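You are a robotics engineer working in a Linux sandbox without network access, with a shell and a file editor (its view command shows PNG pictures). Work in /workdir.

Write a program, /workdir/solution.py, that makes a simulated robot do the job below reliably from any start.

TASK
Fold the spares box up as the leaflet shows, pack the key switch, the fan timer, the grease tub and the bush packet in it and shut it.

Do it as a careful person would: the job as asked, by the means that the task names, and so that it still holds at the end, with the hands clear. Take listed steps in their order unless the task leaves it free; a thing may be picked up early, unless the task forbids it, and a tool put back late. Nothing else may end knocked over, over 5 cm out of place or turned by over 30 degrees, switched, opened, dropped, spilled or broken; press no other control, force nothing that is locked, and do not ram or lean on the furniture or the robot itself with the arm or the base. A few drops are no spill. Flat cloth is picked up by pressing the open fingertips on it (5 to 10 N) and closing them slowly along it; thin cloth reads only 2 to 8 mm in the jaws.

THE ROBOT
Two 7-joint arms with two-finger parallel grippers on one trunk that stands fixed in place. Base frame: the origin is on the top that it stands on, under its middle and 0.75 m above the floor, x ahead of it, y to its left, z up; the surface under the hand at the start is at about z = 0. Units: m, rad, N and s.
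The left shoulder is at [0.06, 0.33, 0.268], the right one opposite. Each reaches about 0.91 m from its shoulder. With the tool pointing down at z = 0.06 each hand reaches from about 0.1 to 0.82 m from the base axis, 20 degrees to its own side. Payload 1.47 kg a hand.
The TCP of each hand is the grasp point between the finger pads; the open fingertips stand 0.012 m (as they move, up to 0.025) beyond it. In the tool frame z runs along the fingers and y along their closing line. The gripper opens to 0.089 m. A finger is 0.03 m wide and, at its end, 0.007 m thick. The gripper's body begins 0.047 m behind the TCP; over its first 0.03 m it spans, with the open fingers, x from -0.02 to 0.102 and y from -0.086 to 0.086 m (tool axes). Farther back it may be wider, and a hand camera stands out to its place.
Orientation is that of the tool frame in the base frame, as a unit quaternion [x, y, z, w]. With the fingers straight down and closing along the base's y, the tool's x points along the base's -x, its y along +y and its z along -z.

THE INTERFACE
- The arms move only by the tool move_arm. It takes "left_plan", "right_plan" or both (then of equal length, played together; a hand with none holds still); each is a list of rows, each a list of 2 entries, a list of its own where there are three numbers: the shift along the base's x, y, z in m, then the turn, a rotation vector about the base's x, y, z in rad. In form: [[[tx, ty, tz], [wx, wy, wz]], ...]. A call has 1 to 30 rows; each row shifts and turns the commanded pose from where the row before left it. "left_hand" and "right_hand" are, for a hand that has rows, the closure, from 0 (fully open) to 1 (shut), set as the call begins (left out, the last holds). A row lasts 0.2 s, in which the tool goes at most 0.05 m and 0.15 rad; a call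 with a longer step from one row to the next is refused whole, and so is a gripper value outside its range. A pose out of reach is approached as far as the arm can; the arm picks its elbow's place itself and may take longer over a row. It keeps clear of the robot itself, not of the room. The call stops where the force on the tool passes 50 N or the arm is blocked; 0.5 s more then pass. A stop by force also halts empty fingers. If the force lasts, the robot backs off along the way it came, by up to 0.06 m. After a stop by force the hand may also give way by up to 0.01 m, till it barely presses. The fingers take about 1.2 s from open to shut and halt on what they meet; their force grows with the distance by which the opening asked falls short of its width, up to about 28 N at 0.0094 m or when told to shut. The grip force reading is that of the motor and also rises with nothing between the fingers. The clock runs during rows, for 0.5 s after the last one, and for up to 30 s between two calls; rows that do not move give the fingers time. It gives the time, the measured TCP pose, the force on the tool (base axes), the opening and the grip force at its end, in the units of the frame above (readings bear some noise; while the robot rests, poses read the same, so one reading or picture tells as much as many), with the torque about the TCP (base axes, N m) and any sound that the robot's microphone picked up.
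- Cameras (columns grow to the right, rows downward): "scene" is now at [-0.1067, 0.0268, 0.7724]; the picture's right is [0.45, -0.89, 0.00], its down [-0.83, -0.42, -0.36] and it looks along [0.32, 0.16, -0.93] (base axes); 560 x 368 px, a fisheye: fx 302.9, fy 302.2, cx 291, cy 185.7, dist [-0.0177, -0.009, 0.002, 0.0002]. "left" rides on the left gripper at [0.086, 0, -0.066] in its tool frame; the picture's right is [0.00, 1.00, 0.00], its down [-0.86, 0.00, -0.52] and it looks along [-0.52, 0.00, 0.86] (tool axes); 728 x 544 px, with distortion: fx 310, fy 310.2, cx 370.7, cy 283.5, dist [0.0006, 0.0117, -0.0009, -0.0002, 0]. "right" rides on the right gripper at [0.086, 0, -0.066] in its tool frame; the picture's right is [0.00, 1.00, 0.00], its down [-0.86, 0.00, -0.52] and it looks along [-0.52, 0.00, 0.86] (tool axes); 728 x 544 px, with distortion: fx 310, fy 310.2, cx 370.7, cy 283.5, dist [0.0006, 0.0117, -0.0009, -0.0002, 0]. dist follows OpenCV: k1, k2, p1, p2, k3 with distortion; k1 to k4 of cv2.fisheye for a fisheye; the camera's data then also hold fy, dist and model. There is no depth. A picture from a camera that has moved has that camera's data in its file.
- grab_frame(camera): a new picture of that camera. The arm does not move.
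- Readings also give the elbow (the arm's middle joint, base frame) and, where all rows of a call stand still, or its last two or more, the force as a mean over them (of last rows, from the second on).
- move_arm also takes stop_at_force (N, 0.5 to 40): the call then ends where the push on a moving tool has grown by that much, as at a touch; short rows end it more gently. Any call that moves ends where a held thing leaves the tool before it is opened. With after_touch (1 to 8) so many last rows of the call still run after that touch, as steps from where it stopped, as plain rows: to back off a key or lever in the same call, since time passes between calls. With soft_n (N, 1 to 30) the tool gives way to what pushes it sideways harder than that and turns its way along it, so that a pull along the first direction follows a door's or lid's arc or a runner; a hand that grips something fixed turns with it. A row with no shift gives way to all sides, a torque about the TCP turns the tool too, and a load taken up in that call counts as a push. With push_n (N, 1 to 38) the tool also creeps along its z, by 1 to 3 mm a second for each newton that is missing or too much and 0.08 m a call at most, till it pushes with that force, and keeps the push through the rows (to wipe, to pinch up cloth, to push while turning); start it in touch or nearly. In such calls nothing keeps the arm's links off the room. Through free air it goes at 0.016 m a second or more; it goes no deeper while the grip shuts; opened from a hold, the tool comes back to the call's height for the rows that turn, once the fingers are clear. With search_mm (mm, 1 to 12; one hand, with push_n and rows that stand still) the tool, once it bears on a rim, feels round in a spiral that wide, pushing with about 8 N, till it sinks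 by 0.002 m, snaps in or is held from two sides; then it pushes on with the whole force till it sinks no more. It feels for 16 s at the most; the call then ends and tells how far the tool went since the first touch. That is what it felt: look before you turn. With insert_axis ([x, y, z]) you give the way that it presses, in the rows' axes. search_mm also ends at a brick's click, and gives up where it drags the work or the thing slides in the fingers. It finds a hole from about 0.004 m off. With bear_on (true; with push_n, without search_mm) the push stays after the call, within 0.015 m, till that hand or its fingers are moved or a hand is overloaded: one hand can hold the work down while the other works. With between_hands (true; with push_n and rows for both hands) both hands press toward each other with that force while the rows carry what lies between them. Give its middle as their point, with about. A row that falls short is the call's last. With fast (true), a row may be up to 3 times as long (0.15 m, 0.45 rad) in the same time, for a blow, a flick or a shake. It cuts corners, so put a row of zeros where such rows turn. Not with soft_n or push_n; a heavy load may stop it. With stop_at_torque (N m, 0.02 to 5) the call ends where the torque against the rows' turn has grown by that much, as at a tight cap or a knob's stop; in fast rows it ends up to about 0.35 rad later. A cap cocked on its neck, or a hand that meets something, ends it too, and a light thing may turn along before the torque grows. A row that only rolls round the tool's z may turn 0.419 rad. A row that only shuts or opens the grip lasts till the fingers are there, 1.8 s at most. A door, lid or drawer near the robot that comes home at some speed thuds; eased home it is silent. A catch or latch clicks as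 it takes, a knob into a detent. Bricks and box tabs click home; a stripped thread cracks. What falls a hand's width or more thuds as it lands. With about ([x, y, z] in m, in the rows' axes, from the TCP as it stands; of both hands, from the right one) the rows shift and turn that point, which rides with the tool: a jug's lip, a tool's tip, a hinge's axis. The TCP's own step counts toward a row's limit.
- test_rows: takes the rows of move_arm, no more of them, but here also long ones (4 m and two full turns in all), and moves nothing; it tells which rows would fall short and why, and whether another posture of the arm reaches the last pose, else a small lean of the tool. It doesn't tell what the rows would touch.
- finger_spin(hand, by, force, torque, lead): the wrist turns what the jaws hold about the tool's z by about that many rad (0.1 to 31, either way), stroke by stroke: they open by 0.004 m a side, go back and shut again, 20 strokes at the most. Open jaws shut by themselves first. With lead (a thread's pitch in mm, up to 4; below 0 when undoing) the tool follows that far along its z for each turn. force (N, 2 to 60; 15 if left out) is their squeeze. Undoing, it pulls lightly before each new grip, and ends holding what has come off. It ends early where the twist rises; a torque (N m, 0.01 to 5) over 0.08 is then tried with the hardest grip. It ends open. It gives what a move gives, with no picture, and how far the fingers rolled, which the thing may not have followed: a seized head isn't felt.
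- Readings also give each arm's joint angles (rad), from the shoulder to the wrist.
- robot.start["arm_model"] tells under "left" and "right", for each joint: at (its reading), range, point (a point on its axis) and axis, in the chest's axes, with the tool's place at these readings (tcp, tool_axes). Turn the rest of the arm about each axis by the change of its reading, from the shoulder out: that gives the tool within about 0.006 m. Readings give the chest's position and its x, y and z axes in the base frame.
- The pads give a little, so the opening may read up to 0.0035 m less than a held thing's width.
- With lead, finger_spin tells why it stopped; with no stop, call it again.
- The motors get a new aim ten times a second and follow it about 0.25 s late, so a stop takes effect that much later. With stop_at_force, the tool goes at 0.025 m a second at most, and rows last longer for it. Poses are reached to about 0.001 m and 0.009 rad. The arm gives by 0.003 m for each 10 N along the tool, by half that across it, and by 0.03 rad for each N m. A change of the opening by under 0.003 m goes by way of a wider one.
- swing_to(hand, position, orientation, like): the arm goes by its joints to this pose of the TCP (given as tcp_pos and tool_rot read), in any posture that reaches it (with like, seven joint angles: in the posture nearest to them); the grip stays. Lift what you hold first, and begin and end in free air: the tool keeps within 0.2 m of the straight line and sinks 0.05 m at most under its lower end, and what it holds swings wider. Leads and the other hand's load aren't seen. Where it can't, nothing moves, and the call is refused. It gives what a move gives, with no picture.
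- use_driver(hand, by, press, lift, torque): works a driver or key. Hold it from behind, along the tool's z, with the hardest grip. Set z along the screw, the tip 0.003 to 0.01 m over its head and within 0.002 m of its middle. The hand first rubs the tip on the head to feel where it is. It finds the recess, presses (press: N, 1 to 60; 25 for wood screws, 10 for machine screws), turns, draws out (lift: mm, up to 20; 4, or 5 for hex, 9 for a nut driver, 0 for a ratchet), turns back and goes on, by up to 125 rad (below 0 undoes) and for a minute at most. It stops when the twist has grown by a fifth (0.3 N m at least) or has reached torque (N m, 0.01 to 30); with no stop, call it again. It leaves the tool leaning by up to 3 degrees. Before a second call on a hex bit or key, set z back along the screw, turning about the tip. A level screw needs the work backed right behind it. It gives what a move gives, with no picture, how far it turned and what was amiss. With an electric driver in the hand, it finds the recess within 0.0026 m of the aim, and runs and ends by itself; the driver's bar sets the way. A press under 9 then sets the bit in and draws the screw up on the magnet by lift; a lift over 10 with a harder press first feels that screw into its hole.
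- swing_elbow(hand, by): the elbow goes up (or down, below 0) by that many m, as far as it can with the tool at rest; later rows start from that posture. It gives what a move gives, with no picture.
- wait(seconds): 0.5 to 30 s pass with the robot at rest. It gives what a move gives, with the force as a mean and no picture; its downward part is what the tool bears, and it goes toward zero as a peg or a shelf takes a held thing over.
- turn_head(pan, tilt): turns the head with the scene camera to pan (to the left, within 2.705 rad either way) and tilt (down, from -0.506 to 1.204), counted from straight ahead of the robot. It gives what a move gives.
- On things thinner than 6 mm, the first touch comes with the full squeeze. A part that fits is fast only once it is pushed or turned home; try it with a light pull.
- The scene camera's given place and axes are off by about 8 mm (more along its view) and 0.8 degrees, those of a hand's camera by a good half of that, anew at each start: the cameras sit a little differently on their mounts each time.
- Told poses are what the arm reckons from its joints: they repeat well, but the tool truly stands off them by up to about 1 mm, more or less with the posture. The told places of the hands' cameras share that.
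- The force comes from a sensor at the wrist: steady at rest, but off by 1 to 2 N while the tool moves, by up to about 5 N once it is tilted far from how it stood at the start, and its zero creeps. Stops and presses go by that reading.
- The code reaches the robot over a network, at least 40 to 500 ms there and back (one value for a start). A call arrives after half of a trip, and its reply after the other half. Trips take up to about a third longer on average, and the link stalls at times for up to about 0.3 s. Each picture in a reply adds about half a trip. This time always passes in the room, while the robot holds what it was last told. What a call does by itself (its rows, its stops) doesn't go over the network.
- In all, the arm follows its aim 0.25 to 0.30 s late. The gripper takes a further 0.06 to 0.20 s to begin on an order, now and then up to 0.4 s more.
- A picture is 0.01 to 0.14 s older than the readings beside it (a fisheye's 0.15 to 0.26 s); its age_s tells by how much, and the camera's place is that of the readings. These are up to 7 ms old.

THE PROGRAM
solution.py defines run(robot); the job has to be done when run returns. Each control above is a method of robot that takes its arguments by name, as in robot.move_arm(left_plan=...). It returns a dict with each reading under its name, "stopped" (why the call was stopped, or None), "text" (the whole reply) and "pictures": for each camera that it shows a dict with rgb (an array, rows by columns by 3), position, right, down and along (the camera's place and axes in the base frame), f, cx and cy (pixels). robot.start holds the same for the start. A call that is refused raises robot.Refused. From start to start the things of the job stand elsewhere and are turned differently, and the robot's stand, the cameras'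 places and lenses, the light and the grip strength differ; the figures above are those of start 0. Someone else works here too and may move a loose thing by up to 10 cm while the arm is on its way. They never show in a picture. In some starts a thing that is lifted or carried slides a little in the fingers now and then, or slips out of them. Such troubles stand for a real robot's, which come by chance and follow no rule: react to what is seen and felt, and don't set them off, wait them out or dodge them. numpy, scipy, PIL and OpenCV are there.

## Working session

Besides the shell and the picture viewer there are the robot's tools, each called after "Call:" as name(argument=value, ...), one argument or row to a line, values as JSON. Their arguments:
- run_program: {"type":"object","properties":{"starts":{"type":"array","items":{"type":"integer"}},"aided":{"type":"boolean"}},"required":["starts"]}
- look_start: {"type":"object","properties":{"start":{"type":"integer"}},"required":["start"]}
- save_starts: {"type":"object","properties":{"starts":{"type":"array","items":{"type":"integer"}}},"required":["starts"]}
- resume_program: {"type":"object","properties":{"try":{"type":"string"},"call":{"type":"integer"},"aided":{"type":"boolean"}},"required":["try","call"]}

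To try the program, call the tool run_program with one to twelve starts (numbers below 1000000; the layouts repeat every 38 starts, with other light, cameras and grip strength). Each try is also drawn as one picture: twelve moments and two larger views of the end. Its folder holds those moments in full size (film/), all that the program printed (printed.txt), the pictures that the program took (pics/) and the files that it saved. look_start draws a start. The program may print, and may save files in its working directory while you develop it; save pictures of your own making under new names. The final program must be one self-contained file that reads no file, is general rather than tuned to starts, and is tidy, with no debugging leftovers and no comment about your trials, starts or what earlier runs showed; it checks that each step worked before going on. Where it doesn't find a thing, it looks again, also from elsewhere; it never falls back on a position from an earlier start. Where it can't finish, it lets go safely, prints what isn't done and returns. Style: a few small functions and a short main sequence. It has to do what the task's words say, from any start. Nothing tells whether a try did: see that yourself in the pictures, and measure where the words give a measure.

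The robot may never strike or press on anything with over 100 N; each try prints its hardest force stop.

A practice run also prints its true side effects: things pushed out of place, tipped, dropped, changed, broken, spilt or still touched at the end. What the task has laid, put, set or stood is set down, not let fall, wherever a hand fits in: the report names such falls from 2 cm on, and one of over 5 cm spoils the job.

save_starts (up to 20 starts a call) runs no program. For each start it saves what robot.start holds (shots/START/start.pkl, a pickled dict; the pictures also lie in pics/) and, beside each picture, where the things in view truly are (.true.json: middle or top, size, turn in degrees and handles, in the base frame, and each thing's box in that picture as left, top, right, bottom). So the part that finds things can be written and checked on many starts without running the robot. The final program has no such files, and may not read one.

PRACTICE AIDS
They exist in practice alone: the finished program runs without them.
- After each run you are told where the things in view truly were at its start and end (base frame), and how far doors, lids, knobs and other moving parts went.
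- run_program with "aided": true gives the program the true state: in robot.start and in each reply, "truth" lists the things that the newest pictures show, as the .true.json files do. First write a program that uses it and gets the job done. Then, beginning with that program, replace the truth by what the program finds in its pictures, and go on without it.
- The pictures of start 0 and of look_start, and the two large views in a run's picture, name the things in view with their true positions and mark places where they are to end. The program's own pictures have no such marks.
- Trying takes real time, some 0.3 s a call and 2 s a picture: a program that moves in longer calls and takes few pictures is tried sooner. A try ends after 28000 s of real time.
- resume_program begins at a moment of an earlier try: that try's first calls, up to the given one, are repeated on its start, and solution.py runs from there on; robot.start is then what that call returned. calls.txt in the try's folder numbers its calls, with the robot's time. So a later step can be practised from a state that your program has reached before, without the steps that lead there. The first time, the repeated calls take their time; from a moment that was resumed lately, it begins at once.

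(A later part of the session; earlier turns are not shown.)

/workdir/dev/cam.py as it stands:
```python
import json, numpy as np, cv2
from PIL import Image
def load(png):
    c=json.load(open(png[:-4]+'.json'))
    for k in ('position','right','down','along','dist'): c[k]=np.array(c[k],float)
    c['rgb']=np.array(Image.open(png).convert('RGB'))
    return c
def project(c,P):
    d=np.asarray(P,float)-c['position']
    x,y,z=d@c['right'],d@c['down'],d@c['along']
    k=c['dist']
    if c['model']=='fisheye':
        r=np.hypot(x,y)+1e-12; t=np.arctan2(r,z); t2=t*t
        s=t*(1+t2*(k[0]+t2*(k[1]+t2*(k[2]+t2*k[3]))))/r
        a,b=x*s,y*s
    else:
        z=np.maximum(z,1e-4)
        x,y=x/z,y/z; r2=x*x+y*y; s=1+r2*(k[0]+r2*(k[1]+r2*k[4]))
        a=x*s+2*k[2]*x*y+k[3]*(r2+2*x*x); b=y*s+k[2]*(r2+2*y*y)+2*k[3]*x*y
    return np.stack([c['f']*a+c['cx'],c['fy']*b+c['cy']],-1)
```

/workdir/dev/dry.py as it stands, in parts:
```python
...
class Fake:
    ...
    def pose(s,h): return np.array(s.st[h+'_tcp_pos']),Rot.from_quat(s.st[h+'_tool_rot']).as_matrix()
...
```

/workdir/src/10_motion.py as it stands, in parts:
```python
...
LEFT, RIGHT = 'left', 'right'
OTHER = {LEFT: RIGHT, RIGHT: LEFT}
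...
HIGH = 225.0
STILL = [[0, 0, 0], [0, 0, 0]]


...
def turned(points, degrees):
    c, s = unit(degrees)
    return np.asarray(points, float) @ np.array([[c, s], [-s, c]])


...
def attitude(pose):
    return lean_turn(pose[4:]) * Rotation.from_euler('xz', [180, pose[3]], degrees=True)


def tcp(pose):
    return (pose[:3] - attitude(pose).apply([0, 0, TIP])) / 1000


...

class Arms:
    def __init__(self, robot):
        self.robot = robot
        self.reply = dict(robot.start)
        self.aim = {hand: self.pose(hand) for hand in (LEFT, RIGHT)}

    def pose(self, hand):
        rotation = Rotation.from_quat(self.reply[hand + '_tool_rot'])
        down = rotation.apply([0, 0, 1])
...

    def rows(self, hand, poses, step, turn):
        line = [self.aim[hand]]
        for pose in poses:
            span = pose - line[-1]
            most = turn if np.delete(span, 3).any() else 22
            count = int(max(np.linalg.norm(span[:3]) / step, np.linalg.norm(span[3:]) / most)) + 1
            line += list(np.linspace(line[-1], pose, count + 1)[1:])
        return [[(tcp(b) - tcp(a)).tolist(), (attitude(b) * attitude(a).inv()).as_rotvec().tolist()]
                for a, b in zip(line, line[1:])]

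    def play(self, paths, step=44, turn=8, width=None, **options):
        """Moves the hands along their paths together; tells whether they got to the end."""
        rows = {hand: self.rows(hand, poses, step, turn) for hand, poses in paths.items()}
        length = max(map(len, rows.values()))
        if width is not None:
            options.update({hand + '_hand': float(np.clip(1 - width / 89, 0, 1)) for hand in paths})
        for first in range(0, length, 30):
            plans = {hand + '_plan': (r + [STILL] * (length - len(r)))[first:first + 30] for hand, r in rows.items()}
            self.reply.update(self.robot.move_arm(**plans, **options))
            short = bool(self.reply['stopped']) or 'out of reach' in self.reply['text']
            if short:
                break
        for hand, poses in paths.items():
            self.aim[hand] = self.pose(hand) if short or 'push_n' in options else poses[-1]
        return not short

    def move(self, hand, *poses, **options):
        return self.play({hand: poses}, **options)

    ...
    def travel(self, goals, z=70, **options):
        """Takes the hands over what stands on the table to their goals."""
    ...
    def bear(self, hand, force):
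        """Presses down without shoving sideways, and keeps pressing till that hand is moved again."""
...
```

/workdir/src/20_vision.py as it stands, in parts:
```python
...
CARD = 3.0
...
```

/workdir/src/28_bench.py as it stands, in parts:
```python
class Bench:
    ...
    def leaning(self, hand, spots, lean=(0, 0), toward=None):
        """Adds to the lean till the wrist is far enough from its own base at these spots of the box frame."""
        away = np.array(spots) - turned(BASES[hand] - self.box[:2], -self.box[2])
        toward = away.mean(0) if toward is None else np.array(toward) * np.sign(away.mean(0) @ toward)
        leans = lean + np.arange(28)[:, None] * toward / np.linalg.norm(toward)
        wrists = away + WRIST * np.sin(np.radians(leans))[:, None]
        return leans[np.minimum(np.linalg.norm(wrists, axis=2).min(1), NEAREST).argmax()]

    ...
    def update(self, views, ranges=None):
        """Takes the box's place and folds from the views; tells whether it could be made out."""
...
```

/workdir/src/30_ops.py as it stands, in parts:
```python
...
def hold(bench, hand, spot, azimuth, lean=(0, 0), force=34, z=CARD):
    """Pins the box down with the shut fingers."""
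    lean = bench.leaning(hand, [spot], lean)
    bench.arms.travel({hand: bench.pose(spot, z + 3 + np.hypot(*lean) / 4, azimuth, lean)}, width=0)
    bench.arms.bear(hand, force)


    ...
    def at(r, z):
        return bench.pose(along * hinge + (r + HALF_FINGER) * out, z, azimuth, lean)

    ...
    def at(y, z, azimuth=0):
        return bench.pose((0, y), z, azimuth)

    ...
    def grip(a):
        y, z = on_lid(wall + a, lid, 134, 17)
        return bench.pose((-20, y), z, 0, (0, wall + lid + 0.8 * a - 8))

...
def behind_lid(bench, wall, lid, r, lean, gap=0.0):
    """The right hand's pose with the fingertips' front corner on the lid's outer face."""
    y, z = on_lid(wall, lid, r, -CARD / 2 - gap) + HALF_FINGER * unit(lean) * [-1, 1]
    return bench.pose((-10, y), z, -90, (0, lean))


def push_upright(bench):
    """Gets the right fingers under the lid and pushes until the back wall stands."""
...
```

```bash
cd /workdir; cat src/30_ops.py src/90_main.py; cat dev/mk.sh dev/shim.py
```

```text
def distance(points, point):
    return np.linalg.norm(points - point, axis=-1)


def best_grip(path):
    """The hand, the spot on the blank and the azimuth that can follow the most of the path, and how much."""
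    options = []
    for hand, y, azimuth in itertools.product((LEFT, RIGHT), (0, -95, 100, -180), range(-360, 360, 30)):
        tip, facing = spread_out([(0, y)], path)[:, 0], azimuth + path[:, 2]
        camera = tip + 100 * unit(facing).T
        margin = np.minimum.accumulate(np.min([
            distance(tip, BASES[hand]) - NEAREST, 620 - distance(tip, BASES[hand]), 360 - tip[:, 0],
            distance(tip, BASES[OTHER[hand]]) - 190, distance(camera, BASES[OTHER[hand]]) - 170,
            distance(tip, 0) - 130, distance(camera, 0) - 110, 410 - camera[:, 0],
            140 - np.abs(facing - heading(hand, tip)), 170 - np.abs(facing - (-45 if hand == LEFT else 45))], 0))
        count = int(np.sum(margin > 0))
        options.append((count, min(margin[max(count - 1, 0)], 40) - abs(y + 50) / 10, hand, (0, y), azimuth))
    count, _, hand, spot, azimuth = max(options)
    return hand, spot, azimuth, count


def slide(arms, hand, path, spot, azimuth):
    """Presses the open fingertips on the flat blank and slides it along the path."""
    z = CARD - shortening(80)
    arms.travel({hand: place(path[0], spot, z + 8, azimuth)}, width=80)
    if arms.touch(hand, place(path[0], spot, z - 6, azimuth)):
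        z = arms.pose(hand)[2]
        for _ in range(3):
            z -= np.clip(0.3 * (7 - arms.force(hand)[2]), -2, 2)
            arms.move(hand, place(path[0], spot, z, azimuth))
        log('press', z, arms.force(hand))
        arms.move(hand, *[place(box, spot, z, azimuth) for box in path], step=4, turn=4)
        log('slid', arms.force(hand))
    arms.lift(hand, 200)


def near(box, goal, mm, degrees):
    return distance(box[:2], goal[:2]) < mm and abs(box[2] - goal[2]) < degrees


def bring_blank(bench):
    """Slides the blank to where there is room to fold it, with its lid to the right."""
    arms, goal = bench.arms, best_place(bench.room, FLAT_ROOM, (305, 0))
    for _ in range(8):
        bench.box[2] = (bench.box[2] + 180) % 360 - 180
        if near(bench.box, goal, 8, 3):
            return
        path = slide_path(bench.room, bench.box, goal)
        hand, spot, azimuth, count = best_grip(path)
        log('slide', goal, hand, spot, azimuth, count, clearance(bench.room, BLANK, path).min())
        if count < 2:
            break
        aside = np.array([300, 420 if hand == RIGHT else -420, HIGH, 0, 0, 0])
        arms.hover({OTHER[hand]: aside, hand: place(path[0], spot, 200, azimuth)})
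        seen = bench.update([bench.view(hand)])
        if seen and near(bench.box, path[0], 25, 6):
            path += np.linspace(bench.box - path[0], 0, len(path))
            slide(arms, hand, path[:count], spot, azimuth)
            bench.box = path[count - 1]
            seen = bench.update([bench.view(hand)])
        if not seen:
            bench.survey()
    raise Unfinished('the blank could not be slid to a free place')


def prepare(bench):
    bench.survey()
    for _ in range(3):
        bring_blank(bench)
        if bench.calibrate(RIGHT) and bench.calibrate(LEFT):
            bring_blank(bench)
            return bench.look()
        bench.survey()
    raise Unfinished('the blank cannot be made out')


def hold(bench, hand, spot, azimuth, lean=(0, 0), force=34, z=CARD):
    """Pins the box down with the shut fingers."""
    lean = bench.leaning(hand, [spot], lean)
    bench.arms.travel({hand: bench.pose(spot, z + 3 + np.hypot(*lean) / 4, azimuth, lean)}, width=0)
    bench.arms.bear(hand, force)


def crease(bench, hand, name, along, azimuth, preload, angle, length=None):
    """Lifts a flap by its edge with the side of the shut fingers, folds it over to the angle and holds it there."""
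    arms, (_, outward, root, outline) = bench.arms, PANELS[name]
    length = length or max(outline @ unit(outward)) - root
    out, hinge = unit(outward), np.abs(unit(outward + 90))
    lean = bench.leaning(hand, [along * hinge + (root + r) * out for r in (-10, 20, length + 20)], toward=hinge)
    start = bench.folds.get(name, 0)

    def at(r, z):
        return bench.pose(along * hinge + (r + HALF_FINGER) * out, z, azimuth, lean)

    def reach():
        return turned(arms.pose(hand)[:2] - bench.box[:2], -bench.box[2]) @ out - HALF_FINGER

    def behind(a):
        c, s = unit(a)
        return at(root + (length - 9) * c + 1.5 * s, table + 1 + (length - 9) * s - 1.5 * c)

    edge = root + length * unit(start)[0]
    arms.travel({hand: at(edge + 6, 7)}, width=0)
    if not arms.touch(hand, at(edge + 6, -6)):
        return
    table = arms.pose(hand)[2]
    arms.move(hand, at(edge + 6, table + 0.2))
    if start < 55:
        if not arms.touch(hand, at(edge - 10, table + 0.2), step=2):
            return
        root, edge = root + reach() - edge, reach()
        arms.move(hand, *[at(edge + 1, table - 1.5)] * 2, at(edge - 4, table - 2.2), step=2.5)
        squeeze = np.clip(4 * preload / max(arms.force(hand)[:2] @ unit(outward + bench.box[2]), 1), 3, 11)
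        log('edge', table, root - PANELS[name][2], arms.force(hand), squeeze, lean)
        arc = [(length - squeeze) * unit(a) - [0, length * unit(start)[1]] for a in np.arange(start + 3, 65, 3)]
        arms.move(hand, at(edge - squeeze, table - 2.5), *[at(root + r, table - 1 + z) for r, z in arc], step=6)
        log('lifted', arms.force(hand))
    arms.move(hand, *[behind(a) for a in np.arange(max(start, 72), angle, 8)], behind(angle), step=10)
    if angle > 100:
        asked = angle
        for _ in range(4):
            held = np.degrees(np.arctan2(arms.pose(hand)[2] - table - 1, reach() - root)) + 2.5
            asked += np.clip(angle - held, -6, 6)
            arms.move(hand, *[behind(asked)] * 5)
        log('held', held, asked, arms.force(hand))
        arms.move(hand, *[behind(a) for a in np.linspace(angle, 90, 5)], at(root + length / 2, length), step=12)


def fold_side(bench, name, effort):
    own, s = (RIGHT, 1) if bench.box[1] < 40 else (LEFT, -1)
    if name == 'far side':
        hold(bench, own, (-45, -45 * s), -45 * s)
        crease(bench, OTHER[own], name, 45 * s, -180 * s, 9.5 + effort, 151 + effort)
    else:
        hold(bench, OTHER[own], (35, 50 * s), 70 * s, (15, 3 * s))
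        crease(bench, own, name, 40 * s, 180 * s, 9.5 + effort, 151 + effort)
    bench.folds.update({name.replace('side', ear): -9 for ear in ('front ear', 'back ear')})


def fold_ear(bench, name, effort):
    """Sweeps an ear in, well past square, while the other hand pins the base."""
    arms, sx, sy = bench.arms, 1 if 'far' in name else -1, 1 if 'front' in name else -1
    hand, azimuth = LEFT if sy > 0 else RIGHT, 70 * sy

    def spot(a, gap=0.0):
        along, normal = unit(a)[::-1] * [-sx, sy], unit(a) * [sx, sy]
        bulk = np.abs(turned(normal, -azimuth)) @ [HALF_FINGER, 6]
        return np.array([86.5 * sx, 68 * sy]) + 34 * along + (bulk + 1.5 + gap) * normal

    angle = 140 + 2 * effort
    spots = [spot(-18, 8), *map(spot, np.linspace(-10, angle, 14))]
    lean = bench.leaning(hand, spots, (0, 6 * sy))
    poses = [bench.pose(xy - 12 * np.tan(np.radians(lean)), 23, azimuth, lean) for xy in spots]
    hold(bench, OTHER[hand], (-25 * sx, -45 * sy), 0, (0, -16 * sy), force=20)
    arms.travel({hand: poses[0]}, width=0)
    arms.move(hand, *poses, *poses[-1:] * 14, step=10)
    log('ear', arms.force(hand), lean)
    arms.move(hand, *poses[-1:-5:-1], step=10)


def roll_front(bench, name, effort):
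    """Raises the front wall, rolls the inner wall over the ears, pinches it home and presses its tabs in."""
    arms = bench.arms

    def at(y, z, azimuth=0):
        return bench.pose((0, y), z, azimuth)

    hold(bench, RIGHT, (0, -56), 0, (0, -22), force=28)
    if bench.folds.get('front wall', 0) < 25:
        crease(bench, LEFT, 'front wall', 0, 90, 6.5 + effort, 90, length=95.5)
    else:
        arms.travel({LEFT: at(150, 25, 90)}, z=110, width=0)
        arms.move(LEFT, at(92, 30, 90), at(90, 84, 90), step=8)
    arms.move(LEFT, *[at(y, z, 90) for y, z in ((88, 84), (72, 82), (59, 73), (45, 62), (47, 55))], step=6)
    log('rolled', arms.force(LEFT))
    arms.touch(LEFT, at(52, 42, 90), force=7)
    log('topped', arms.force(LEFT), arms.pose(LEFT)[2])
    arms.move(LEFT, at(45, 49, 90), at(36, 49), step=6)
    for inner, z, width in ((36, 49, 14), (36, 49, 28), (35, 49, 43), (35, 41, 43), (38, 32, 38), (43, 24, 33),
                            (48, 18, 28)):
        arms.move(LEFT, *[at(inner + width / 2, z - shortening(width))] * 2, width=width, step=6)
        log('jaws', inner, z, arms.force(LEFT))
    arms.move(LEFT, at(61, 12), at(60, 6), step=4)
    for width in (0, 0, 0, 5, 8.5, 12, 36):
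        arms.move(LEFT, *[at(68, 6)] * 3, width=width)
        log('pinch', width, arms.width(LEFT), arms.force(LEFT))
    arms.lift(LEFT)
    arms.travel({LEFT: at(66, 56, 90)}, width=0)
    arms.touch(LEFT, at(66, 25, 90), force=25)
    log('seated', arms.force(LEFT), arms.pose(LEFT)[2])
    bench.folds.update({part: 90 for part in PANELS if 'front ear' in part or part in ('wall top', 'inner wall')})
    bench.folds.update({'far side': 89, 'near side': 89})


def make_room(bench, points, wish):
    """Draws the box by its front wall to a place with room for these points of its frame."""
    arms, goal = bench.arms, best_place(bench.room, points, wish)
    for _ in range(3):
        if near(bench.box, goal, 12, 6):
            return
        log('carry', goal, clearance(bench.room, points, goal))
        grip, end = bench.pose((0, 68), 20, 0), place(goal, (0, 68), 20, 0)
        arms.travel({RIGHT: bench.pose((0, -200), HIGH, -90), LEFT: grip}, width=40)
        arms.move(LEFT, *[grip] * 4, width=0)
        log('gripped', arms.width(LEFT))
        if 6 < arms.width(LEFT) < 14:
            arms.move(LEFT, end, step=15, turn=4)
            bench.box = goal
        arms.move(LEFT, *[arms.aim[LEFT]] * 3, width=40)
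        arms.lift(LEFT)
        bench.look()


def fold_wing(bench, name, effort):
    if name == 'far wing':
        make_room(bench, FAR_WING_ROOM, (305, 110))
        hold(bench, RIGHT, (-30, -220), -45, (0, -18))
        crease(bench, LEFT, name, -165, -180, 9.5 + effort, 155 + effort)
    else:
        make_room(bench, NEAR_WING_ROOM, (350, 110))
        hold(bench, LEFT, (35, -150), 70, (15, 3))
        crease(bench, RIGHT, name, -165, 180, 9.5 + effort, 155 + effort)


def fold_tuck(bench, name, effort):
    make_room(bench, NEAR_WING_ROOM, (350, 110))
    hold(bench, LEFT, (20, -175), 0, (0, 22))
    crease(bench, RIGHT, name, -25, -90, 11.5 + effort, 140 + effort)


def on_lid(wall, lid, r, off):
    """The y and z of a point r along the lid and off its middle plane, with the two folds at these angles."""
    frame = panel_frames([0, 0, 0], {'back wall': wall, 'lid': lid})['lid']
    return on_panel(frame, (0, -117 - r), off)[1:]


def lift_lid(bench, name, effort):
    """Pulls the lid up by its tuck, so that it stays high enough for a finger to get under it."""
    arms, wall, lid = bench.arms, bench.folds.get('back wall', 0), bench.folds.get('lid', 0)

    def grip(a):
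        y, z = on_lid(wall + a, lid, 134, 17)
        return bench.pose((-20, y), z, 0, (0, wall + lid + 0.8 * a - 8))

    top = 60 + 2 * effort - wall - lid
    hold(bench, LEFT, (0, 5), 0, (0, 22), force=25)
    arms.travel({RIGHT: grip(0)}, z=110, width=40)
    arms.move(RIGHT, *[grip(0)] * 4, width=0)
    log('tuck pinch', arms.width(RIGHT))
    arms.move(RIGHT, *map(grip, np.linspace(0, top, 13)), *[grip(top)] * 15, step=12)
    log('lid up', arms.force(RIGHT))
    arms.move(RIGHT, *map(grip, np.linspace(top, top - 28, 7)), step=12)
    arms.move(RIGHT, *[arms.aim[RIGHT]] * 3, width=40)
    arms.move(RIGHT, arms.aim[RIGHT] + [*(50 * attitude(arms.aim[RIGHT]).apply([0, 0, -1])), 0, 0, 0])
    arms.lift(RIGHT, 170)
    bench.folds['lid'] = 15


def behind_lid(bench, wall, lid, r, lean, gap=0.0):
    """The right hand's pose with the fingertips' front corner on the lid's outer face."""
    y, z = on_lid(wall, lid, r, -CARD / 2 - gap) + HALF_FINGER * unit(lean) * [-1, 1]
    return bench.pose((-10, y), z, -90, (0, lean))


def push_upright(bench):
    """Gets the right fingers under the lid and pushes until the back wall stands."""
    arms, wall, lid = bench.arms, bench.folds['back wall'], bench.folds['lid']
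    arms.travel({RIGHT: behind_lid(bench, wall, lid, 131, -40, 12) + [*turned((0, -45), bench.box[2]), 0, 0, 0, 0]},
                z=HIGH, width=0)
    arms.move(RIGHT, behind_lid(bench, wall, lid, 115, -40, 12), step=10)
    log('under', arms.force(RIGHT), arms.pose(RIGHT))
    arms.move(RIGHT, *[behind_lid(bench, a, lid, 115, -40, 12) for a in np.arange(wall, 62 - 0.75 * lid, 6)],
              behind_lid(bench, 50, 20, 90, -40), behind_lid(bench, 58, 15, 50, -38), step=10)
    log('behind', arms.force(RIGHT))
    arms.move(RIGHT, behind_lid(bench, 75, 15, 50, -30), behind_lid(bench, 90, 22, 50, -20), step=8)
    log('upright', arms.force(RIGHT)); snap(arms, LEFT)


def raise_back(bench, name, effort):
    arms = bench.arms
    hold(bench, LEFT, (0, 20), 0, (0, 22), force=25)
    push_upright(bench)
    arms.move(RIGHT, *[arms.aim[RIGHT]] * 15, behind_lid(bench, 65, 15, 50, -35), behind_lid(bench, 40, 10, 60, -40),
              behind_lid(bench, 25, 5, 170, -30), step=12)
    arms.lift(RIGHT, HIGH)


def shut_lid(bench, name, effort):
    """Lowers the lid with one hand while the other steadies the box and then guides the tuck in."""
    arms = bench.arms

    def lower(*angles):
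        arms.move(RIGHT, *[behind_lid(bench, 90, a, 50, -15) for a in angles], step=5)
        log('lower', angles[-1], arms.force(RIGHT), arms.force(LEFT)); snap(arms, LEFT)

    def guide(y, z):
        return bench.pose((30, y + HALF_FINGER), z, 90, (5, 5))

    hold(bench, LEFT, (30, 79), 90, (5, 12), force=14, z=49)
    push_upright(bench)
    lower(35, 48, 58)
    arms.move(LEFT, arms.raised(LEFT, 55), guide(80, 54), step=5)
    lower(64)
    arms.move(LEFT, guide(60.5, 53), step=4)
    lower(72, 80)
    arms.move(LEFT, guide(110, 80))
    arms.touch(RIGHT, behind_lid(bench, 90, 105, 50, -15), force=12)
    log('pressed', arms.force(RIGHT), arms.pose(RIGHT)[2])
    arms.move(RIGHT, *[arms.aim[RIGHT]] * 10, arms.raised(RIGHT, 70), step=4)
    bench.folds['back wall'] = 88


def fold(bench, name, action, rest, least, others=()):
    """Does one fold, measures how it rests, and does it again, harder, while it falls short."""
    for effort in (0, 1.5, 3):
        mark(bench, name)
        action(bench, name, effort)
        bench.folds[name] = rest
        bench.look({part: range(1, 100, 8) for part in (name, *others)})
        if bench.folds[name] + sum(bench.folds[part] for part in others) >= least:
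            return
    raise Unfinished(f'the {name} could not be folded')


def fold_box(bench):
    for name in ('far side', 'near side'):
        fold(bench, name, fold_side, 87, 80)
    for name in ('near back ear', 'far back ear', 'far front ear', 'near front ear'):
        fold(bench, name, fold_ear, 82, 65)
    fold(bench, 'front wall', roll_front, 90, 78)
    fold(bench, 'far wing', fold_wing, 90, 80)
    fold(bench, 'tuck', fold_tuck, 82, 68)
    fold(bench, 'near wing', fold_wing, 90, 80)
    fold(bench, 'back wall', lift_lid, 12, 18, ['lid'])
    fold(bench, 'back wall', raise_back, 44, 40, ['lid'])


def run(robot):
    bench = Bench(Arms(robot))
    try:
        prepare(bench)
        fold_box(bench)
        fold(bench, 'lid', shut_lid, 91, 165, ['back wall'])
    except Unfinished as trouble:
        log('NOT DONE', trouble)
        print('Not done:', trouble)
#!/bin/bash
# mk.sh            : whole program with logging
# mk.sh eN TRY CALL: dev/eN.py defines go(bench); resumes from the state marked at CALL of TRY
cd /workdir; cat src/*.py dev/shim.py > solution.py
if [ -z "$1" ]; then printf '\n_run = run\ndef run(robot):\n    _run(Spy(robot))\n' >> solution.py
else cat dev/$1.py >> solution.py; printf '\ndef run(robot):\n    go(restored(robot, %s, "%s"))\n' $3 "$(cat runs/$2/state_$3.txt)" >> solution.py; fi
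python3 -c "import ast;ast.parse(open('solution.py').read())"

# ---- development shim
import json, pickle, base64, zlib, traceback
np.set_printoptions(precision=1, suppress=True, linewidth=170)
LOG = open('log.txt', 'w', buffering=1); RAW = open('raw.txt', 'w', buffering=1)
CALLS = [0]; CLOCK = [0]; TRUTH = {}; FRESH = {}
def log(*a):
    print(f'[{CALLS[0]}]', *[np.round(x, 1) if isinstance(x, (float, np.floating, np.ndarray)) else x for x in a], file=LOG)
class Spy:
    def __init__(s, r, first=0): s.r = r; s.start = r.start; s.Refused = r.Refused; CALLS[0] = first; s.note(r.start)
    def note(s, r):
        CLOCK[0] = r.get('clock', CLOCK[0])
        for t in r.get('truth') or []: TRUTH[t['name'].replace('spares box ', '')] = t; FRESH[t['name'].replace('spares box ', '')] = CALLS[0]
    def __getattr__(s, name):
        def f(**kw):
            r = getattr(s.r, name)(**kw); CALLS[0] += 1; s.note(r)
            print(json.dumps(dict({k: v for k, v in r.items() if k not in ('pictures', 'text', 'arm_model')}, call=CALLS[0], name=name, opts={k: v for k, v in kw.items() if 'plan' not in k}), default=lambda o: o.tolist()), file=RAW)
            if name != 'grab_frame':
                for l in r['text'].split('\n'):
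                    if l and not l.startswith(('clock', 'left_', 'right_', 'chest', 'head', 'left joints', 'right joints')) and 'changed by as much as was asked' not in l and 'stops so far' not in l: log('  >', l[:200])
            return r
        return f
SHORT = {'left side': 'far side', 'right side': 'near side', 'left front ear': 'far front ear', 'right front ear': 'near front ear', 'left back ear': 'far back ear', 'right back ear': 'near back ear', 'front wall': 'front wall', 'wall top': 'wall top', 'inner wall': 'inner wall',
         'back wall': 'back wall', 'lid': 'lid', 'left lid wing': 'far wing', 'right lid wing': 'near wing', 'lid flap': 'tuck'}
def abbr(n): return ''.join(w[0] for w in n.split()).upper()
def true_folds(age=3): return {SHORT[n]: t['now'] for n, t in TRUTH.items() if n in SHORT and CALLS[0] - FRESH[n] <= age}
def snap(arms, cam):
    arms.robot.grab_frame(camera=cam)
    log('   snap', true_box(), *[f'{abbr(n)}={a:.0f}' for n, a in sorted(true_folds(0).items()) if abs(a) > 0.9 and n in ('back wall', 'lid', 'tuck', 'far wing', 'near wing', 'wall top')])
def true_box():
    t = TRUTH.get('spares box')
    return np.array([t['centre'][0] * 1000, t['centre'][1] * 1000, t['yaw'] % 360 - 180]) if t else np.zeros(3)
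def report(bench, box, folds, quality):
    T = true_folds(); err = box - true_box(); err[2] = (err[2] + 180) % 360 - 180
    log(f'  fit q={100 * quality:.0f}', box, 'err', err if TRUTH else '', *[f'{abbr(n)}={folds.get(n, 0):.0f}/{T[n]:.0f}' if n in T else f'{abbr(n)}={folds[n]:.0f}' for n in PANELS if folds.get(n) or abs(T.get(n, 0)) > 2])
def mark(bench, name):
    log('==', name, f't={CLOCK[0]:.0f}')
    state = dict(bench.__dict__, arms=None, room=np.clip(bench.room, -120, 120).astype(np.int8), aim=bench.arms.aim)
    open(f'state_{CALLS[0]}.txt', 'w').write(base64.b64encode(zlib.compress(pickle.dumps(state))).decode())
def restored(robot, call, text):
    bench = Bench(Arms(Spy(robot, call))); state = pickle.loads(zlib.decompress(base64.b64decode(text))); state.pop('aim')
    bench.__dict__.update(state, arms=bench.arms, room=state['room'].astype(float)); return bench
```

```bash
cd /workdir; cat dev/dry.py dev/kin.py; cat dev/vt.py; cat dev/e11.py
```

```text
"""Plays solution.py on a robot without physics or vision and reports the least kinematic margins per call."""
import sys, pickle, glob, numpy as np, os, traceback
sys.path.insert(0,'/workdir/dev'); import kin
from scipy.spatial.transform import Rotation as Rot
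from layouts import things
from cam import load
LIM=dict(arms=18,hands=0,ownL=20,ownR=20,pole=5,j4L=-3,j4R=-3,j7L=3,j7R=3)
class Fake:
    class Refused(Exception): pass
    def __init__(s,n):
        s.start=pickle.load(open(f'/workdir/shots/{n}/start.pkl','rb')); s.T=things(n); s.st=dict(s.start); s.n=0; s.start['truth']=list(s.T.values()); s.seen=set()
    def pose(s,h): return np.array(s.st[h+'_tcp_pos']),Rot.from_quat(s.st[h+'_tool_rot']).as_matrix()
    def move_arm(s,**kw):
        s.n+=1; n=len(kw.get('left_plan') or kw.get('right_plan')); assert n<=30; w={}
        stop='stop_at_force' in kw; s.st['clock']+=0.6+0.2*n
        for i in range(n):
            for h in ('left','right'):
                if h+'_plan' in kw:
                    d,r=map(np.array,kw[h+'_plan'][i]); p,R=s.pose(h); roll=np.linalg.norm(np.cross(r,R[:,2]))<0.01 and np.linalg.norm(d)<1e-4
                    assert np.linalg.norm(d)<=0.05 and np.linalg.norm(r)<=(0.419 if roll else 0.15),(d,r)
                    if stop: d=d*0.45
                    s.st[h+'_tcp_pos']=list(p+d); s.st[h+'_tool_rot']=list((Rot.from_rotvec(r)*Rot.from_matrix(R)).as_quat())
                    if h+'_hand' in kw: s.st[h+'_width']=max(0.089*(1-kw[h+'_hand']),0.009)
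            if (i%2==0 or i==n-1) and s.n>1:
                m=kin.check(s.pose('left'),s.pose('right'),s.st['left_width'],s.st['right_width'])
                for k,v in m.items(): w[k]=min(w.get(k,1e9),v)
        bad={k:round(v) for k,v in w.items() if v<LIM[k]}
        where=[f.name+':'+str(f.lineno) for f in traceback.extract_stack() if f.filename.endswith('solution.py') and f.name not in ('run','fold','fold_box','f','play','move','travel','hover','touch')]
        if bad and (where[0],*bad) not in s.seen: s.seen.add((where[0],*bad)); print('  ',s.step,bad,*[np.round(s.pose(h)[0]*1e3) for h in ('left','right')],where[:2])
        return dict(s.st,stopped='touch' if stop else None,text='',truth=[])
    def wait(s,**k): s.n+=1; return dict(s.st,text='')
    turn_head=wait
    def grab_frame(s,camera): return dict(s.st,text='')
    def swing_to(s,hand,position,orientation,like):
        s.st[hand+'_tcp_pos']=position; s.st[hand+'_tool_rot']=orientation; s.st[hand+'_joint angles']=like; s.st['clock']+=1.5; return dict(s.st,text='')
if __name__=='__main__':
    os.chdir('/tmp'); sys.path.insert(0,'/workdir'); import solution as S
    S.Arms.force=lambda s,h: np.array([0,0,7.]); S.Bench.view=lambda s,c: None; S.Bench.update=lambda s,v,r=None: True; S.fit_box=lambda v,b,f,calibrate: (b,f,1)
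    class V: mount=np.zeros(6); camera={'model':'x'}
    S.Bench.view=lambda s,c: V
    for n in map(int,sys.argv[1:]):
        f=Fake(n); f.step='start'; S.mark=lambda b,name: (setattr(f,'step',name),f.places.append(tuple(b.box.round().astype(int).tolist())) if tuple(b.box.round()) not in f.places else 0); f.places=[]
        run=glob.glob('/workdir/runs/037_*'); d=[r for r in run if int(r.split('start')[1])%38==n]
        files=[x for x in sorted(glob.glob(d[0]+'/pics/*.png')) if '/000' not in x and 'scene' not in x] if d else [f'/workdir/shots/{n}/pics/000_{c}.png' for c in ('scene','left','right')]
        S.TRUTH.clear(); S.Spy(f); views=[S.View(load(x),np.zeros(6)) for x in files]; S.search_box=lambda v,fo: S.true_box()
        if not hasattr(S,'fr'): S.fr=S.free_room
        S.free_room=lambda v,b,fo: S.fr(views,b,fo)
        print('layout',n); S.run(f); print('   calls',f.n,'clock',round(f.st['clock']),f.places)
"""Rough arm model: IK with J3 = 0 and sphere clearances."""
import numpy as np
from scipy.spatial.transform import Rotation as Rot
def tool(az, lx=0, ly=0):
    return (Rot.from_rotvec(np.radians([-ly, lx, 0])) * Rot.from_euler('z', az, degrees=True)).as_matrix() @ np.diag([1., -1, -1])
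SH = {'left': np.array([0.06, 0.33, 0.268]), 'right': np.array([0.06, -0.33, 0.268])}
L1, L2 = np.hypot(0.293, 0.0525), np.hypot(0.3425, 0.0775)
def arm(h, tcp, R):
    """returns dict of joint points, J4, J7"""
    S = SH[h]; z = R[:, 2]; P7 = tcp - z * 0.247
    g = S - P7; g[2] = 0; g = g - z * (g @ z); g /= np.linalg.norm(g)
    for _ in range(12):
        W = P7 + 0.076 * g
        d = W - S; D = np.linalg.norm(d); e = d / D
        rad = np.array([d[0], d[1], 0]); rad /= np.linalg.norm(rad)
        n = np.cross([0, 0, 1], rad); up = np.cross(e, n)
        a = np.clip((L1**2 - L2**2 + D * D) / (2 * D), -L1, L1)
        E = S + a * e + np.sqrt(L1**2 - a * a) * up
        f = (W - E) / L2
        ang = np.arctan2(0.0775, 0.3425)
        f5 = Rot.from_rotvec(n * ang).apply(f)
        K = W - f5 * 0.3425
        g2 = -(f5 - z * (f5 @ z))
        if np.linalg.norm(g2) > 1e-3:
            g2 /= np.linalg.norm(g2)
            if g2 @ g < -0.3: g2 = -g2
            g = g * 0.5 + g2 * 0.5; g /= np.linalg.norm(g)
    inner = np.arccos(np.clip((L1**2 + L2**2 - D * D) / (2 * L1 * L2), -1, 1))
    j4 = np.pi - inner + np.arctan2(0.0525, 0.293) + ang
    j7 = np.degrees(np.arccos(np.clip(-g @ R[:, 0], -1, 1)))
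    return dict(S=S, E=E, K=K, W=W, P7=P7, j4=j4, j7=j7, D=D)
def seg(a, b, r, n): return [[*(a + (b - a) * t), r] for t in np.linspace(0, 1, n)]
def spheres(h, tcp, R, width=0.0):
    k = arm(h, tcp, R); T = lambda *p: tcp + R @ np.array(p)
    body = seg(k['S'] * [1, 1, 0], k['S'], 0.06, 8) + seg(k['S'], k['E'], 0.06, 8)
    fore = seg(k['K'], k['W'], 0.048, 10) + seg(k['W'], k['P7'], 0.05, 3) + seg(k['P7'], T(0, 0, -0.15), 0.043, 4)
    hand = []
    for y in (-0.017, 0.017): hand += seg(T(0, y, -0.075), T(0, y, -0.13), 0.033, 3)
    hand += [[*T(0.086, 0, -0.075), 0.02], [*T(0.06, 0, -0.1), 0.012]]
    for s in (-1, 1):
        hand += seg(T(0, s * (width / 2 + 0.003), 0.01), T(0, s * (width / 2 + 0.008), -0.03), 0.012, 3)
        hand += [[*T(0, s * (width * 0.45 + 0.03), -0.055), 0.015]]
    return np.array(body), np.array(fore), np.array(hand), k
def gap(a, b):
    return (np.linalg.norm(a[:, None, :3] - b[None, :, :3], axis=2) - a[:, None, 3] - b[None, :, 3]).min()
POLE = np.array(seg(np.array([0, 0, 0.]), np.array([0, 0, 0.6]), 0.03, 20))
def check(L, Rr, wl=0, wr=0):
    """L, Rr: (tcp, R). returns dict of margins in mm / deg"""
    lb, lf, lh, lk = spheres('left', *L, wl); rb, rf, rh, rk = spheres('right', *Rr, wr)
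    l, r = np.vstack([lf, lh]), np.vstack([rf, rh])
    return dict(arms=1e3 * min(gap(l, r), gap(l, rb), gap(r, lb)), hands=1e3 * gap(lh, rh), ownL=1e3 * gap(lh, lb[:8]), ownR=1e3 * gap(rh, rb[:8]),
                pole=1e3 * min(gap(l, POLE), gap(r, POLE)), j4L=np.degrees(3.159 - lk['j4']), j4R=np.degrees(3.159 - rk['j4']), j7L=175 - lk['j7'], j7R=175 - rk['j7'])
if __name__ == '__main__':
    A = np.array; far = (A([0.3, 0.35, 0.25]), tool(180))
    pr = lambda t, d: print(t, {k: round(float(v)) for k, v in d.items()})
    k = arm('right', A([0.3, -0.15, 0.03]), tool(0)); print(k['j4'], k['j7'], k['E'], '(2.852, 39)')
    k = arm('right', A([0.4526, -0.094, 0.2367]), tool(180)); print(k['j4'], k['j7'], k['E'], '(2.063, 149, .095 -.309 .563)')
    for p, R in (([0.234, -0.277], tool(180)), ([0.23, -0.278], tool(90)), ([0.186, -0.291], tool(180, 24, 7)), ([0.153, -0.302], tool(0, 24, 7)), ([0.124, 0], tool(180)), ([0.074, 0], tool(0))):
        pr(p, check(far, (A([*p, 0.03]), R)))
    Rr = (A([0.3, -0.15, 0.03]), tool(0))
    pr('hh', check((A([0.3, -0.072, 0.03]), tool(180)), Rr))
    pr('hh2', check((A([0.168, -0.134, 0.03]), tool(180)), Rr))
    pr('ob', check((A([0.146, -0.236, 0.03]), tool(180)), (A([0.3, -0.55, 0.25]), tool(180))))
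"""offline helpers for the vision code"""
import sys, json, glob, time, numpy as np, cv2
sys.path.insert(0,'/workdir/dev')
from cam import load
NS={'log':lambda *a:None}
exec(''.join(open(f).read() for f in sorted(glob.glob('/workdir/src/[0-8]*.py'))),NS); globals().update(NS)
np.set_printoptions(precision=1,suppress=True,linewidth=200)
def overlay(view,box,folds,scale=1.0):
    im=np.ascontiguousarray(view.camera['rgb'][...,::-1]); im=cv2.resize(im,None,fx=scale,fy=scale,interpolation=cv2.INTER_CUBIC)
    fr=panel_frames(box,folds)
    for name,(face,shown,found,edges,normals) in match_outline(view,box,folds,4).items():
        px=view.project(on_panel(fr[name],RIMS[name][0],face)); gap=np.sum((edges-px)*normals,1)
        for p,s,f,g in zip(px,shown,found,gap):
            if s: cv2.circle(im,tuple(np.round(((p+.5)*scale-.5)*16).astype(int).tolist()),20,(0,255,0) if f and abs(g)<1 else (0,255,255) if f and abs(g)<2 else (0,0,255),-1,cv2.LINE_AA,4)
    return im
def tiles(ims,cols,out='/tmp/m.png'):
    h=max(i.shape[0] for i in ims); w=max(i.shape[1] for i in ims)
    ims=[cv2.copyMakeBorder(i,0,h-i.shape[0],0,w-i.shape[1],cv2.BORDER_CONSTANT) for i in ims]
    while len(ims)%cols: ims.append(ims[0]*0)
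    cv2.imwrite(out,np.vstack([np.hstack(ims[i:i+cols]) for i in range(0,len(ims),cols)]))

def on_lid(box, x, wall, lid, r, d):
    """A point r along the lid and d off its inner side, with the back wall and the lid raised by these angles."""
    (cw, sw), (c, s) = unit(wall), unit(lid)
    return (x, -71.5 - 45.5 * cw - r * c + d * s), 1.5 + 45.5 * sw + r * s + d * c

def run(robot):
    arms = Arms(Spy(robot, 284)); A = np.array
    box = A([365, -66.5, 0.])
    def tell(*a, cam=RIGHT): log(*a, arms.force(RIGHT), arms.pose(RIGHT), arms.force(LEFT)); snap(arms, cam)
    def grip(b): return place(box, *on_lid(box, -82, b, b * 0.72, 30, 15), 90, (0, b * 0.72 - 42))
    arms.travel({LEFT: place(box, (45, -20), 90, 80, (24, 6)), RIGHT: place(box, (-100, -170), 90, 90)}); arms.straighten(RIGHT)
    hold(arms, box, LEFT, (40, -35), 80, 25, lean=(24, 6))
    pinch(arms, RIGHT, grip(0), 30)
    for b in (20, 45, 70, 88):
        arms.move(RIGHT, *[grip(a) for a in np.linspace(b - 18, b, 4)], step=6); tell('raise', b)
    arms.move(RIGHT, *[grip(88)] * 25); tell('held', cam=LEFT)
    arms.move(RIGHT, *[grip(a) for a in (80, 70, 60, 55)], step=6); tell('back')
    arms.move(RIGHT, *[grip(55)] * 3, width=30)
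    p = arms.aim[RIGHT].copy(); p[1:3] += A([45, 45])
    arms.move(RIGHT, p); arms.lift(RIGHT, 210); arms.lift(LEFT, 80); tell('out', cam='scene')
    arms.travel({RIGHT: place(box, (-20, -250), 210, -90)}, width=0); arms.straighten(RIGHT); tell('look'); box = true_box()
    arms.travel({LEFT: place(box, (30, 79), 56, 90, (5, 12))}); arms.bear(LEFT, 12)
    def push(b, l, lean, r=50):
        xy, z = on_lid(box, -10, b, b + l, r, -1.5)
        c, s = unit(lean)
        return place(box, (xy[0], xy[1] - HALF_FINGER * c), z + HALF_FINGER * s, -90, (0, lean))
    arms.travel({RIGHT: place(box, (-10, -250), 75, -90, (0, -45))}, z=210); tell('behind')
    for b, l, lean in ((35, 0, -48), (50, 0, -45), (70, 0, -35), (90, 0, -22), (90, 20, -20), (90, 35, -18), (90, 50, -16), (90, 60, -15)):
        arms.move(RIGHT, push(b, l, lean), step=8); tell(b, l, cam=LEFT)
    p = place(box, (30, 92), 54, 90, (5, 5))
    arms.move(LEFT, arms.raised(LEFT, 56), p, step=5)
    arms.move(RIGHT, push(90, 68, -15), step=4); tell(68, cam=LEFT)
    arms.move(LEFT, place(box, (30, 76), 53, 90, (5, 5)), step=4); tell('tuck', cam=LEFT)
    for l in (74, 80):
        arms.move(RIGHT, push(90, l, -15), step=3); tell(l, cam=LEFT)
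    arms.move(LEFT, place(box, (30, 130), 75, 90, (0, 25)))
    for l in (86, 90, 94, 98):
        arms.move(RIGHT, push(90, l, -15), step=3); tell(l, cam=LEFT)
    arms.reply.update(arms.robot.wait(seconds=8)); snap(arms, LEFT)
    arms.move(RIGHT, arms.raised(RIGHT, 80), step=3); tell('off', cam=LEFT)
    arms.lift(RIGHT, 200); tell('off')
    arms.reply.update(arms.robot.wait(seconds=8)); tell('end', cam=LEFT)
```

```bash
cd /workdir; python3 - <<'EOF'
import re
p='src/30_ops.py'; s=open(p).read()
s=s.replace('''def hold(bench, hand, spot, azimuth, lean=(0, 0), force=34, z=CARD):
    """Pins the box down with the shut fingers."""
    lean = bench.leaning(hand, [spot], lean)
    bench.arms.travel({hand: bench.pose(spot, z + 3 + np.hypot(*lean) / 4, azimuth, lean)}, width=0)
    bench.arms.bear(hand, force)


def crease(bench, hand, name, along, azimuth, preload, angle, length=None):''','''def hold(bench, hand, ready, spot, azimuth, lean=(0, 0), force=34, z=CARD):
    """Pins the box down with the shut fingers of one hand, with the other one at its ready pose."""
    pin = bench.pose(spot, z + 3 + np.hypot(*lean) / 4, azimuth, bench.leaning(hand, [spot], lean))
    bench.arms.travel({hand: pin, OTHER[hand]: ready}, width=0)
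    bench.arms.bear(hand, force)


def crease(bench, hand, pin, name, along, azimuth, preload, angle, length=None):''')
s=s.replace('''    arms.travel({hand: at(edge + 6, 7)}, width=0)
''','''    hold(bench, OTHER[hand], at(edge + 6, 7), *pin)
''')
s=s.replace('''        hold(bench, own, (-45, -45 * s), -45 * s)
        crease(bench, OTHER[own], name, 45 * s, -180 * s, 9.5 + effort, 151 + effort)
    else:
        hold(bench, OTHER[own], (35, 50 * s), 70 * s, (15, 3 * s))
        crease(bench, own, name, 40 * s, 180 * s, 9.5 + effort, 151 + effort)''','''        crease(bench, OTHER[own], [(-45, -45 * s), -45 * s], name, 45 * s, -180 * s, 9.5 + effort, 151 + effort)
    else:
        crease(bench, own, [(35, 50 * s), 70 * s, (15, 3 * s)], name, 40 * s, 180 * s, 9.5 + effort, 151 + effort)''')
s=s.replace('''    hold(bench, OTHER[hand], (-25 * sx, -45 * sy), 0, (0, -16 * sy), force=20)
    arms.travel({hand: poses[0]}, width=0)
''','''    hold(bench, OTHER[hand], poses[0], (-25 * sx, -45 * sy), 0, (0, -16 * sy), force=20)
''')
s=s.replace('''    hold(bench, RIGHT, (0, -56), 0, (0, -22), force=28)
    if bench.folds.get('front wall', 0) < 25:
        crease(bench, LEFT, 'front wall', 0, 90, 6.5 + effort, 90, length=95.5)
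    else:
        arms.travel({LEFT: at(150, 25, 90)}, z=110, width=0)
        arms.move(LEFT, at(92, 30, 90), at(90, 84, 90), step=8)''','''    pin = [(0, -56), 0, (0, -22), 28]
    if bench.folds.get('front wall', 0) < 25:
        crease(bench, LEFT, pin, 'front wall', 0, 90, 6.5 + effort, 90, length=95.5)
    else:
        hold(bench, RIGHT, at(185, 110, 90), *pin)
        arms.move(LEFT, at(185, 15, 90), at(92, 25, 90), at(90, 84, 90), step=8)''')
s=s.replace('''        hold(bench, RIGHT, (-30, -220), -45, (0, -18))
        crease(bench, LEFT, name, -165, -180, 9.5 + effort, 155 + effort)''','''        crease(bench, LEFT, [(-30, -220), -45, (0, -18)], name, -165, -180, 9.5 + effort, 155 + effort)''')
s=s.replace('''        hold(bench, LEFT, (35, -150), 70, (15, 3))
        crease(bench, RIGHT, name, -165, 180, 9.5 + effort, 155 + effort)''','''        crease(bench, RIGHT, [(35, -150), 70, (15, 3)], name, -165, 180, 9.5 + effort, 155 + effort)''')
s=s.replace('''    hold(bench, LEFT, (20, -175), 0, (0, 22))
    crease(bench, RIGHT, name, -25, -90, 11.5 + effort, 140 + effort)''','''    crease(bench, RIGHT, [(20, -170), 0, (0, 25)], name, -25, -90, 11.5 + effort, 140 + effort)''')
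s=s.replace('''    hold(bench, LEFT, (0, 5), 0, (0, 22), force=25)
    arms.travel({RIGHT: grip(0)}, z=110, width=40)
    arms.move(RIGHT, *[grip(0)] * 4, width=0)''','''    hold(bench, LEFT, grip(0) + [0, 0, 70, 0, 0, 0], (0, 15), 0, (0, 26), force=25)
    arms.travel({RIGHT: grip(0)}, width=40)
    arms.move(RIGHT, *[grip(0)] * 4, width=0)''')
s=s.replace('''def push_upright(bench):
    """Gets the right fingers under the lid and pushes until the back wall stands."""
    arms, wall, lid = bench.arms, bench.folds['back wall'], bench.folds['lid']
    arms.travel({RIGHT: behind_lid(bench, wall, lid, 131, -40, 12) + [*turned((0, -45), bench.box[2]), 0, 0, 0, 0]},
                z=HIGH, width=0)
''','''def push_upright(bench, *pin):
    """Gets the right fingers under the lid and pushes until the back wall stands."""
    arms, wall, lid = bench.arms, bench.folds['back wall'], bench.folds['lid']
    ready = behind_lid(bench, wall, lid, 131, -40, 12) + [*turned((0, -45), bench.box[2]), 0, 0, 0, 0]
    hold(bench, LEFT, np.array([*ready[:2], HIGH, *ready[3:]]), *pin)
    arms.move(RIGHT, ready)
''')
s=s.replace('''    hold(bench, LEFT, (0, 20), 0, (0, 22), force=25)
    push_upright(bench)''','''    push_upright(bench, (0, 20), 0, (0, 22), 25)''')
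s=s.replace('''    hold(bench, LEFT, (30, 79), 90, (5, 12), force=14, z=49)
    push_upright(bench)''','''    push_upright(bench, (30, 79), 90, (5, 12), 14, 49)''')
open(p,'w').write(s)
EOF
bash dev/mk.sh; python3 dev/dry.py 1 5 22 31 2>&1 | cut -c1-220
```

```text
layout 1
   near side {'arms': 8} [153. 140.  31.] [346. 129.  33.] ['fold_side:643', 'crease:612']
   near wing {'arms': -52} [391.  46.  33.] [211.  30.  31.] ['fold_wing:726', 'crease:612']
   back wall {'arms': -1} [350. 221.  34.] [330.  64. 184.] ['lift_lid:753']
   back wall {'arms': -1} [350. 221.  34.] [330. -12. 134.] ['lift_lid:755']
   calls 263 clock 508 [(305, 180, 0), (350, 195, 0)]
layout 5
   far side {'arms': -17} [ 441. -123.   31.] [ 236. -196.   30.] ['fold_side:641', 'crease:612']
   near wing {'arms': -52, 'j4R': -3} [ 391. -209.   33.] [ 211. -224.   31.] ['fold_wing:726', 'crease:612']
   near wing {'j4R': -3} [ 391. -209.   33.] [ 211. -224.   31.] ['fold_wing:726', 'crease:612']
   calls 270 clock 517 [(285, -155, -5), (305, -60, 0), (350, -60, 0)]
layout 22
   far side {'arms': -17} [ 412. -105.   31.] [ 215. -195.   30.] ['fold_side:641', 'crease:612']
   far wing {'arms': 14} [ 348. -200.   39.] [ 239. -242.   34.] ['fold_wing:723', 'crease:627']
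   near wing {'arms': -52} [ 366. -164.   33.] [ 186. -180.   31.] ['fold_wing:726', 'crease:612']
   calls 270 clock 518 [(260, -150, 0), (305, -25, -10), (325, -15, 0)]
layout 31
   far side {'arms': -17} [457.  -0.  31.] [260. -90.  30.] ['fold_side:641', 'crease:612']
   near wing {'arms': -52} [391. -69.  33.] [211. -85.  31.] ['fold_wing:726', 'crease:612']
   back wall {'arms': 17} [350. 106.  34.] [330. -51. 184.] ['lift_lid:753']
   back wall {'arms': 17} [350. 106.  34.] [ 330. -127.  134.] ['lift_lid:755']
   calls 270 clock 518 [(305, -45, 0), (305, 65, 0), (350, 80, 0)]
```

```bash
cd /workdir; python3 - <<'EOF'
p='src/10_motion.py'; s=open(p).read()
a=s.index('    def rows(self, hand, poses, step, turn):'); b=s.index('            self.reply.update(self.robot.move_arm')
s=s[:a]+'''    def play(self, paths, step=44, turn=8, width=None, **options):
        """Moves the hands through their poses, in step with each other; tells whether they got to the end."""
        line = [np.array([self.aim[hand] for hand in paths])]
        for poses in map(np.array, zip(*paths.values())):
            count = max(row_count(span, step, turn) for span in poses - line[-1])
            line += list(np.linspace(line[-1], poses, count + 1)[1:])
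        if width is not None:
            options.update({hand + '_hand': float(np.clip(1 - width / 89, 0, 1)) for hand in paths})
        for first in range(0, len(line) - 1, 30):
            plans = {hand + '_plan': rows(np.array(line)[first:first + 31, i]) for i, hand in enumerate(paths)}
'''+s[b:]
s=s.replace('''class Arms:''','''def row_count(span, step, turn):
    most = turn if np.abs(np.delete(span, 3)).max() > 1e-6 else 22
    return int(max(np.linalg.norm(span[:3]) / step, np.linalg.norm(span[3:]) / most)) + 1


def rows(poses):
    return [[(tcp(b) - tcp(a)).tolist(), (attitude(b) * attitude(a).inv()).as_rotvec().tolist()]
            for a, b in zip(poses, poses[1:])]


class Arms:''')
s=s.replace("STILL = [[0, 0, 0], [0, 0, 0]]\n","")
open(p,'w').write(s)
EOF
grep -n STILL src/*; bash dev/mk.sh; python3 dev/dry.py 1 5 22 31 16 21 27 37 2>&1 | cut -c1-220
```

```text
layout 1
   back wall {'arms': -1} [350. 221.  34.] [330.  64. 184.] ['lift_lid:754']
   back wall {'arms': -1} [350. 221.  34.] [330. -12. 134.] ['lift_lid:756']
   calls 263 clock 512 [(305, 180, 0), (350, 195, 0)]
layout 5
   near wing {'j4R': -3} [ 391. -209.   33.] [ 211. -224.   31.] ['fold_wing:727', 'crease:613']
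   calls 270 clock 522 [(285, -155, -5), (305, -60, 0), (350, -60, 0)]
layout 22
   near side {'j7R': 2} [260. -95. 249.] [ 260. -305.  249.] ['look:491']
   far wing {'arms': 14} [ 348. -200.   39.] [ 239. -242.   34.] ['fold_wing:724', 'crease:628']
   calls 270 clock 523 [(260, -150, 0), (305, -25, -10), (325, -15, 0)]
layout 31
   back wall {'arms': 17} [350. 106.  34.] [330. -51. 184.] ['lift_lid:754']
   back wall {'arms': 17} [350. 106.  34.] [ 330. -127.  134.] ['lift_lid:756']
   calls 270 clock 522 [(305, -45, 0), (305, 65, 0), (350, 80, 0)]
layout 16
   near side {'j7R': -1} [ 305. -105.  249.] [ 305. -315.  249.] ['look:491']
   calls 270 clock 522 [(305, -160, 0), (305, -50, 0), (350, -35, 0)]
layout 21
   back wall {'arms': -2} [350. 226.  34.] [330.  69. 184.] ['lift_lid:754']
   back wall {'arms': -2} [350. 226.  34.] [330.  -7. 134.] ['lift_lid:756']
   calls 271 clock 529 [(285, 180, 0), (305, 195, 0), (350, 200, 0)]
layout 27
   calls 271 clock 526 [(260, -140, 0), (275, -30, 0), (325, -50, 0)]
layout 37
   back wall {'arms': -1} [350. 221.  34.] [330.  64. 184.] ['lift_lid:754']
   back wall {'arms': -1} [350. 221.  34.] [330. -12. 134.] ['lift_lid:756']
   calls 263 clock 515 [(295, 180, 0), (350, 195, 0)]
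```

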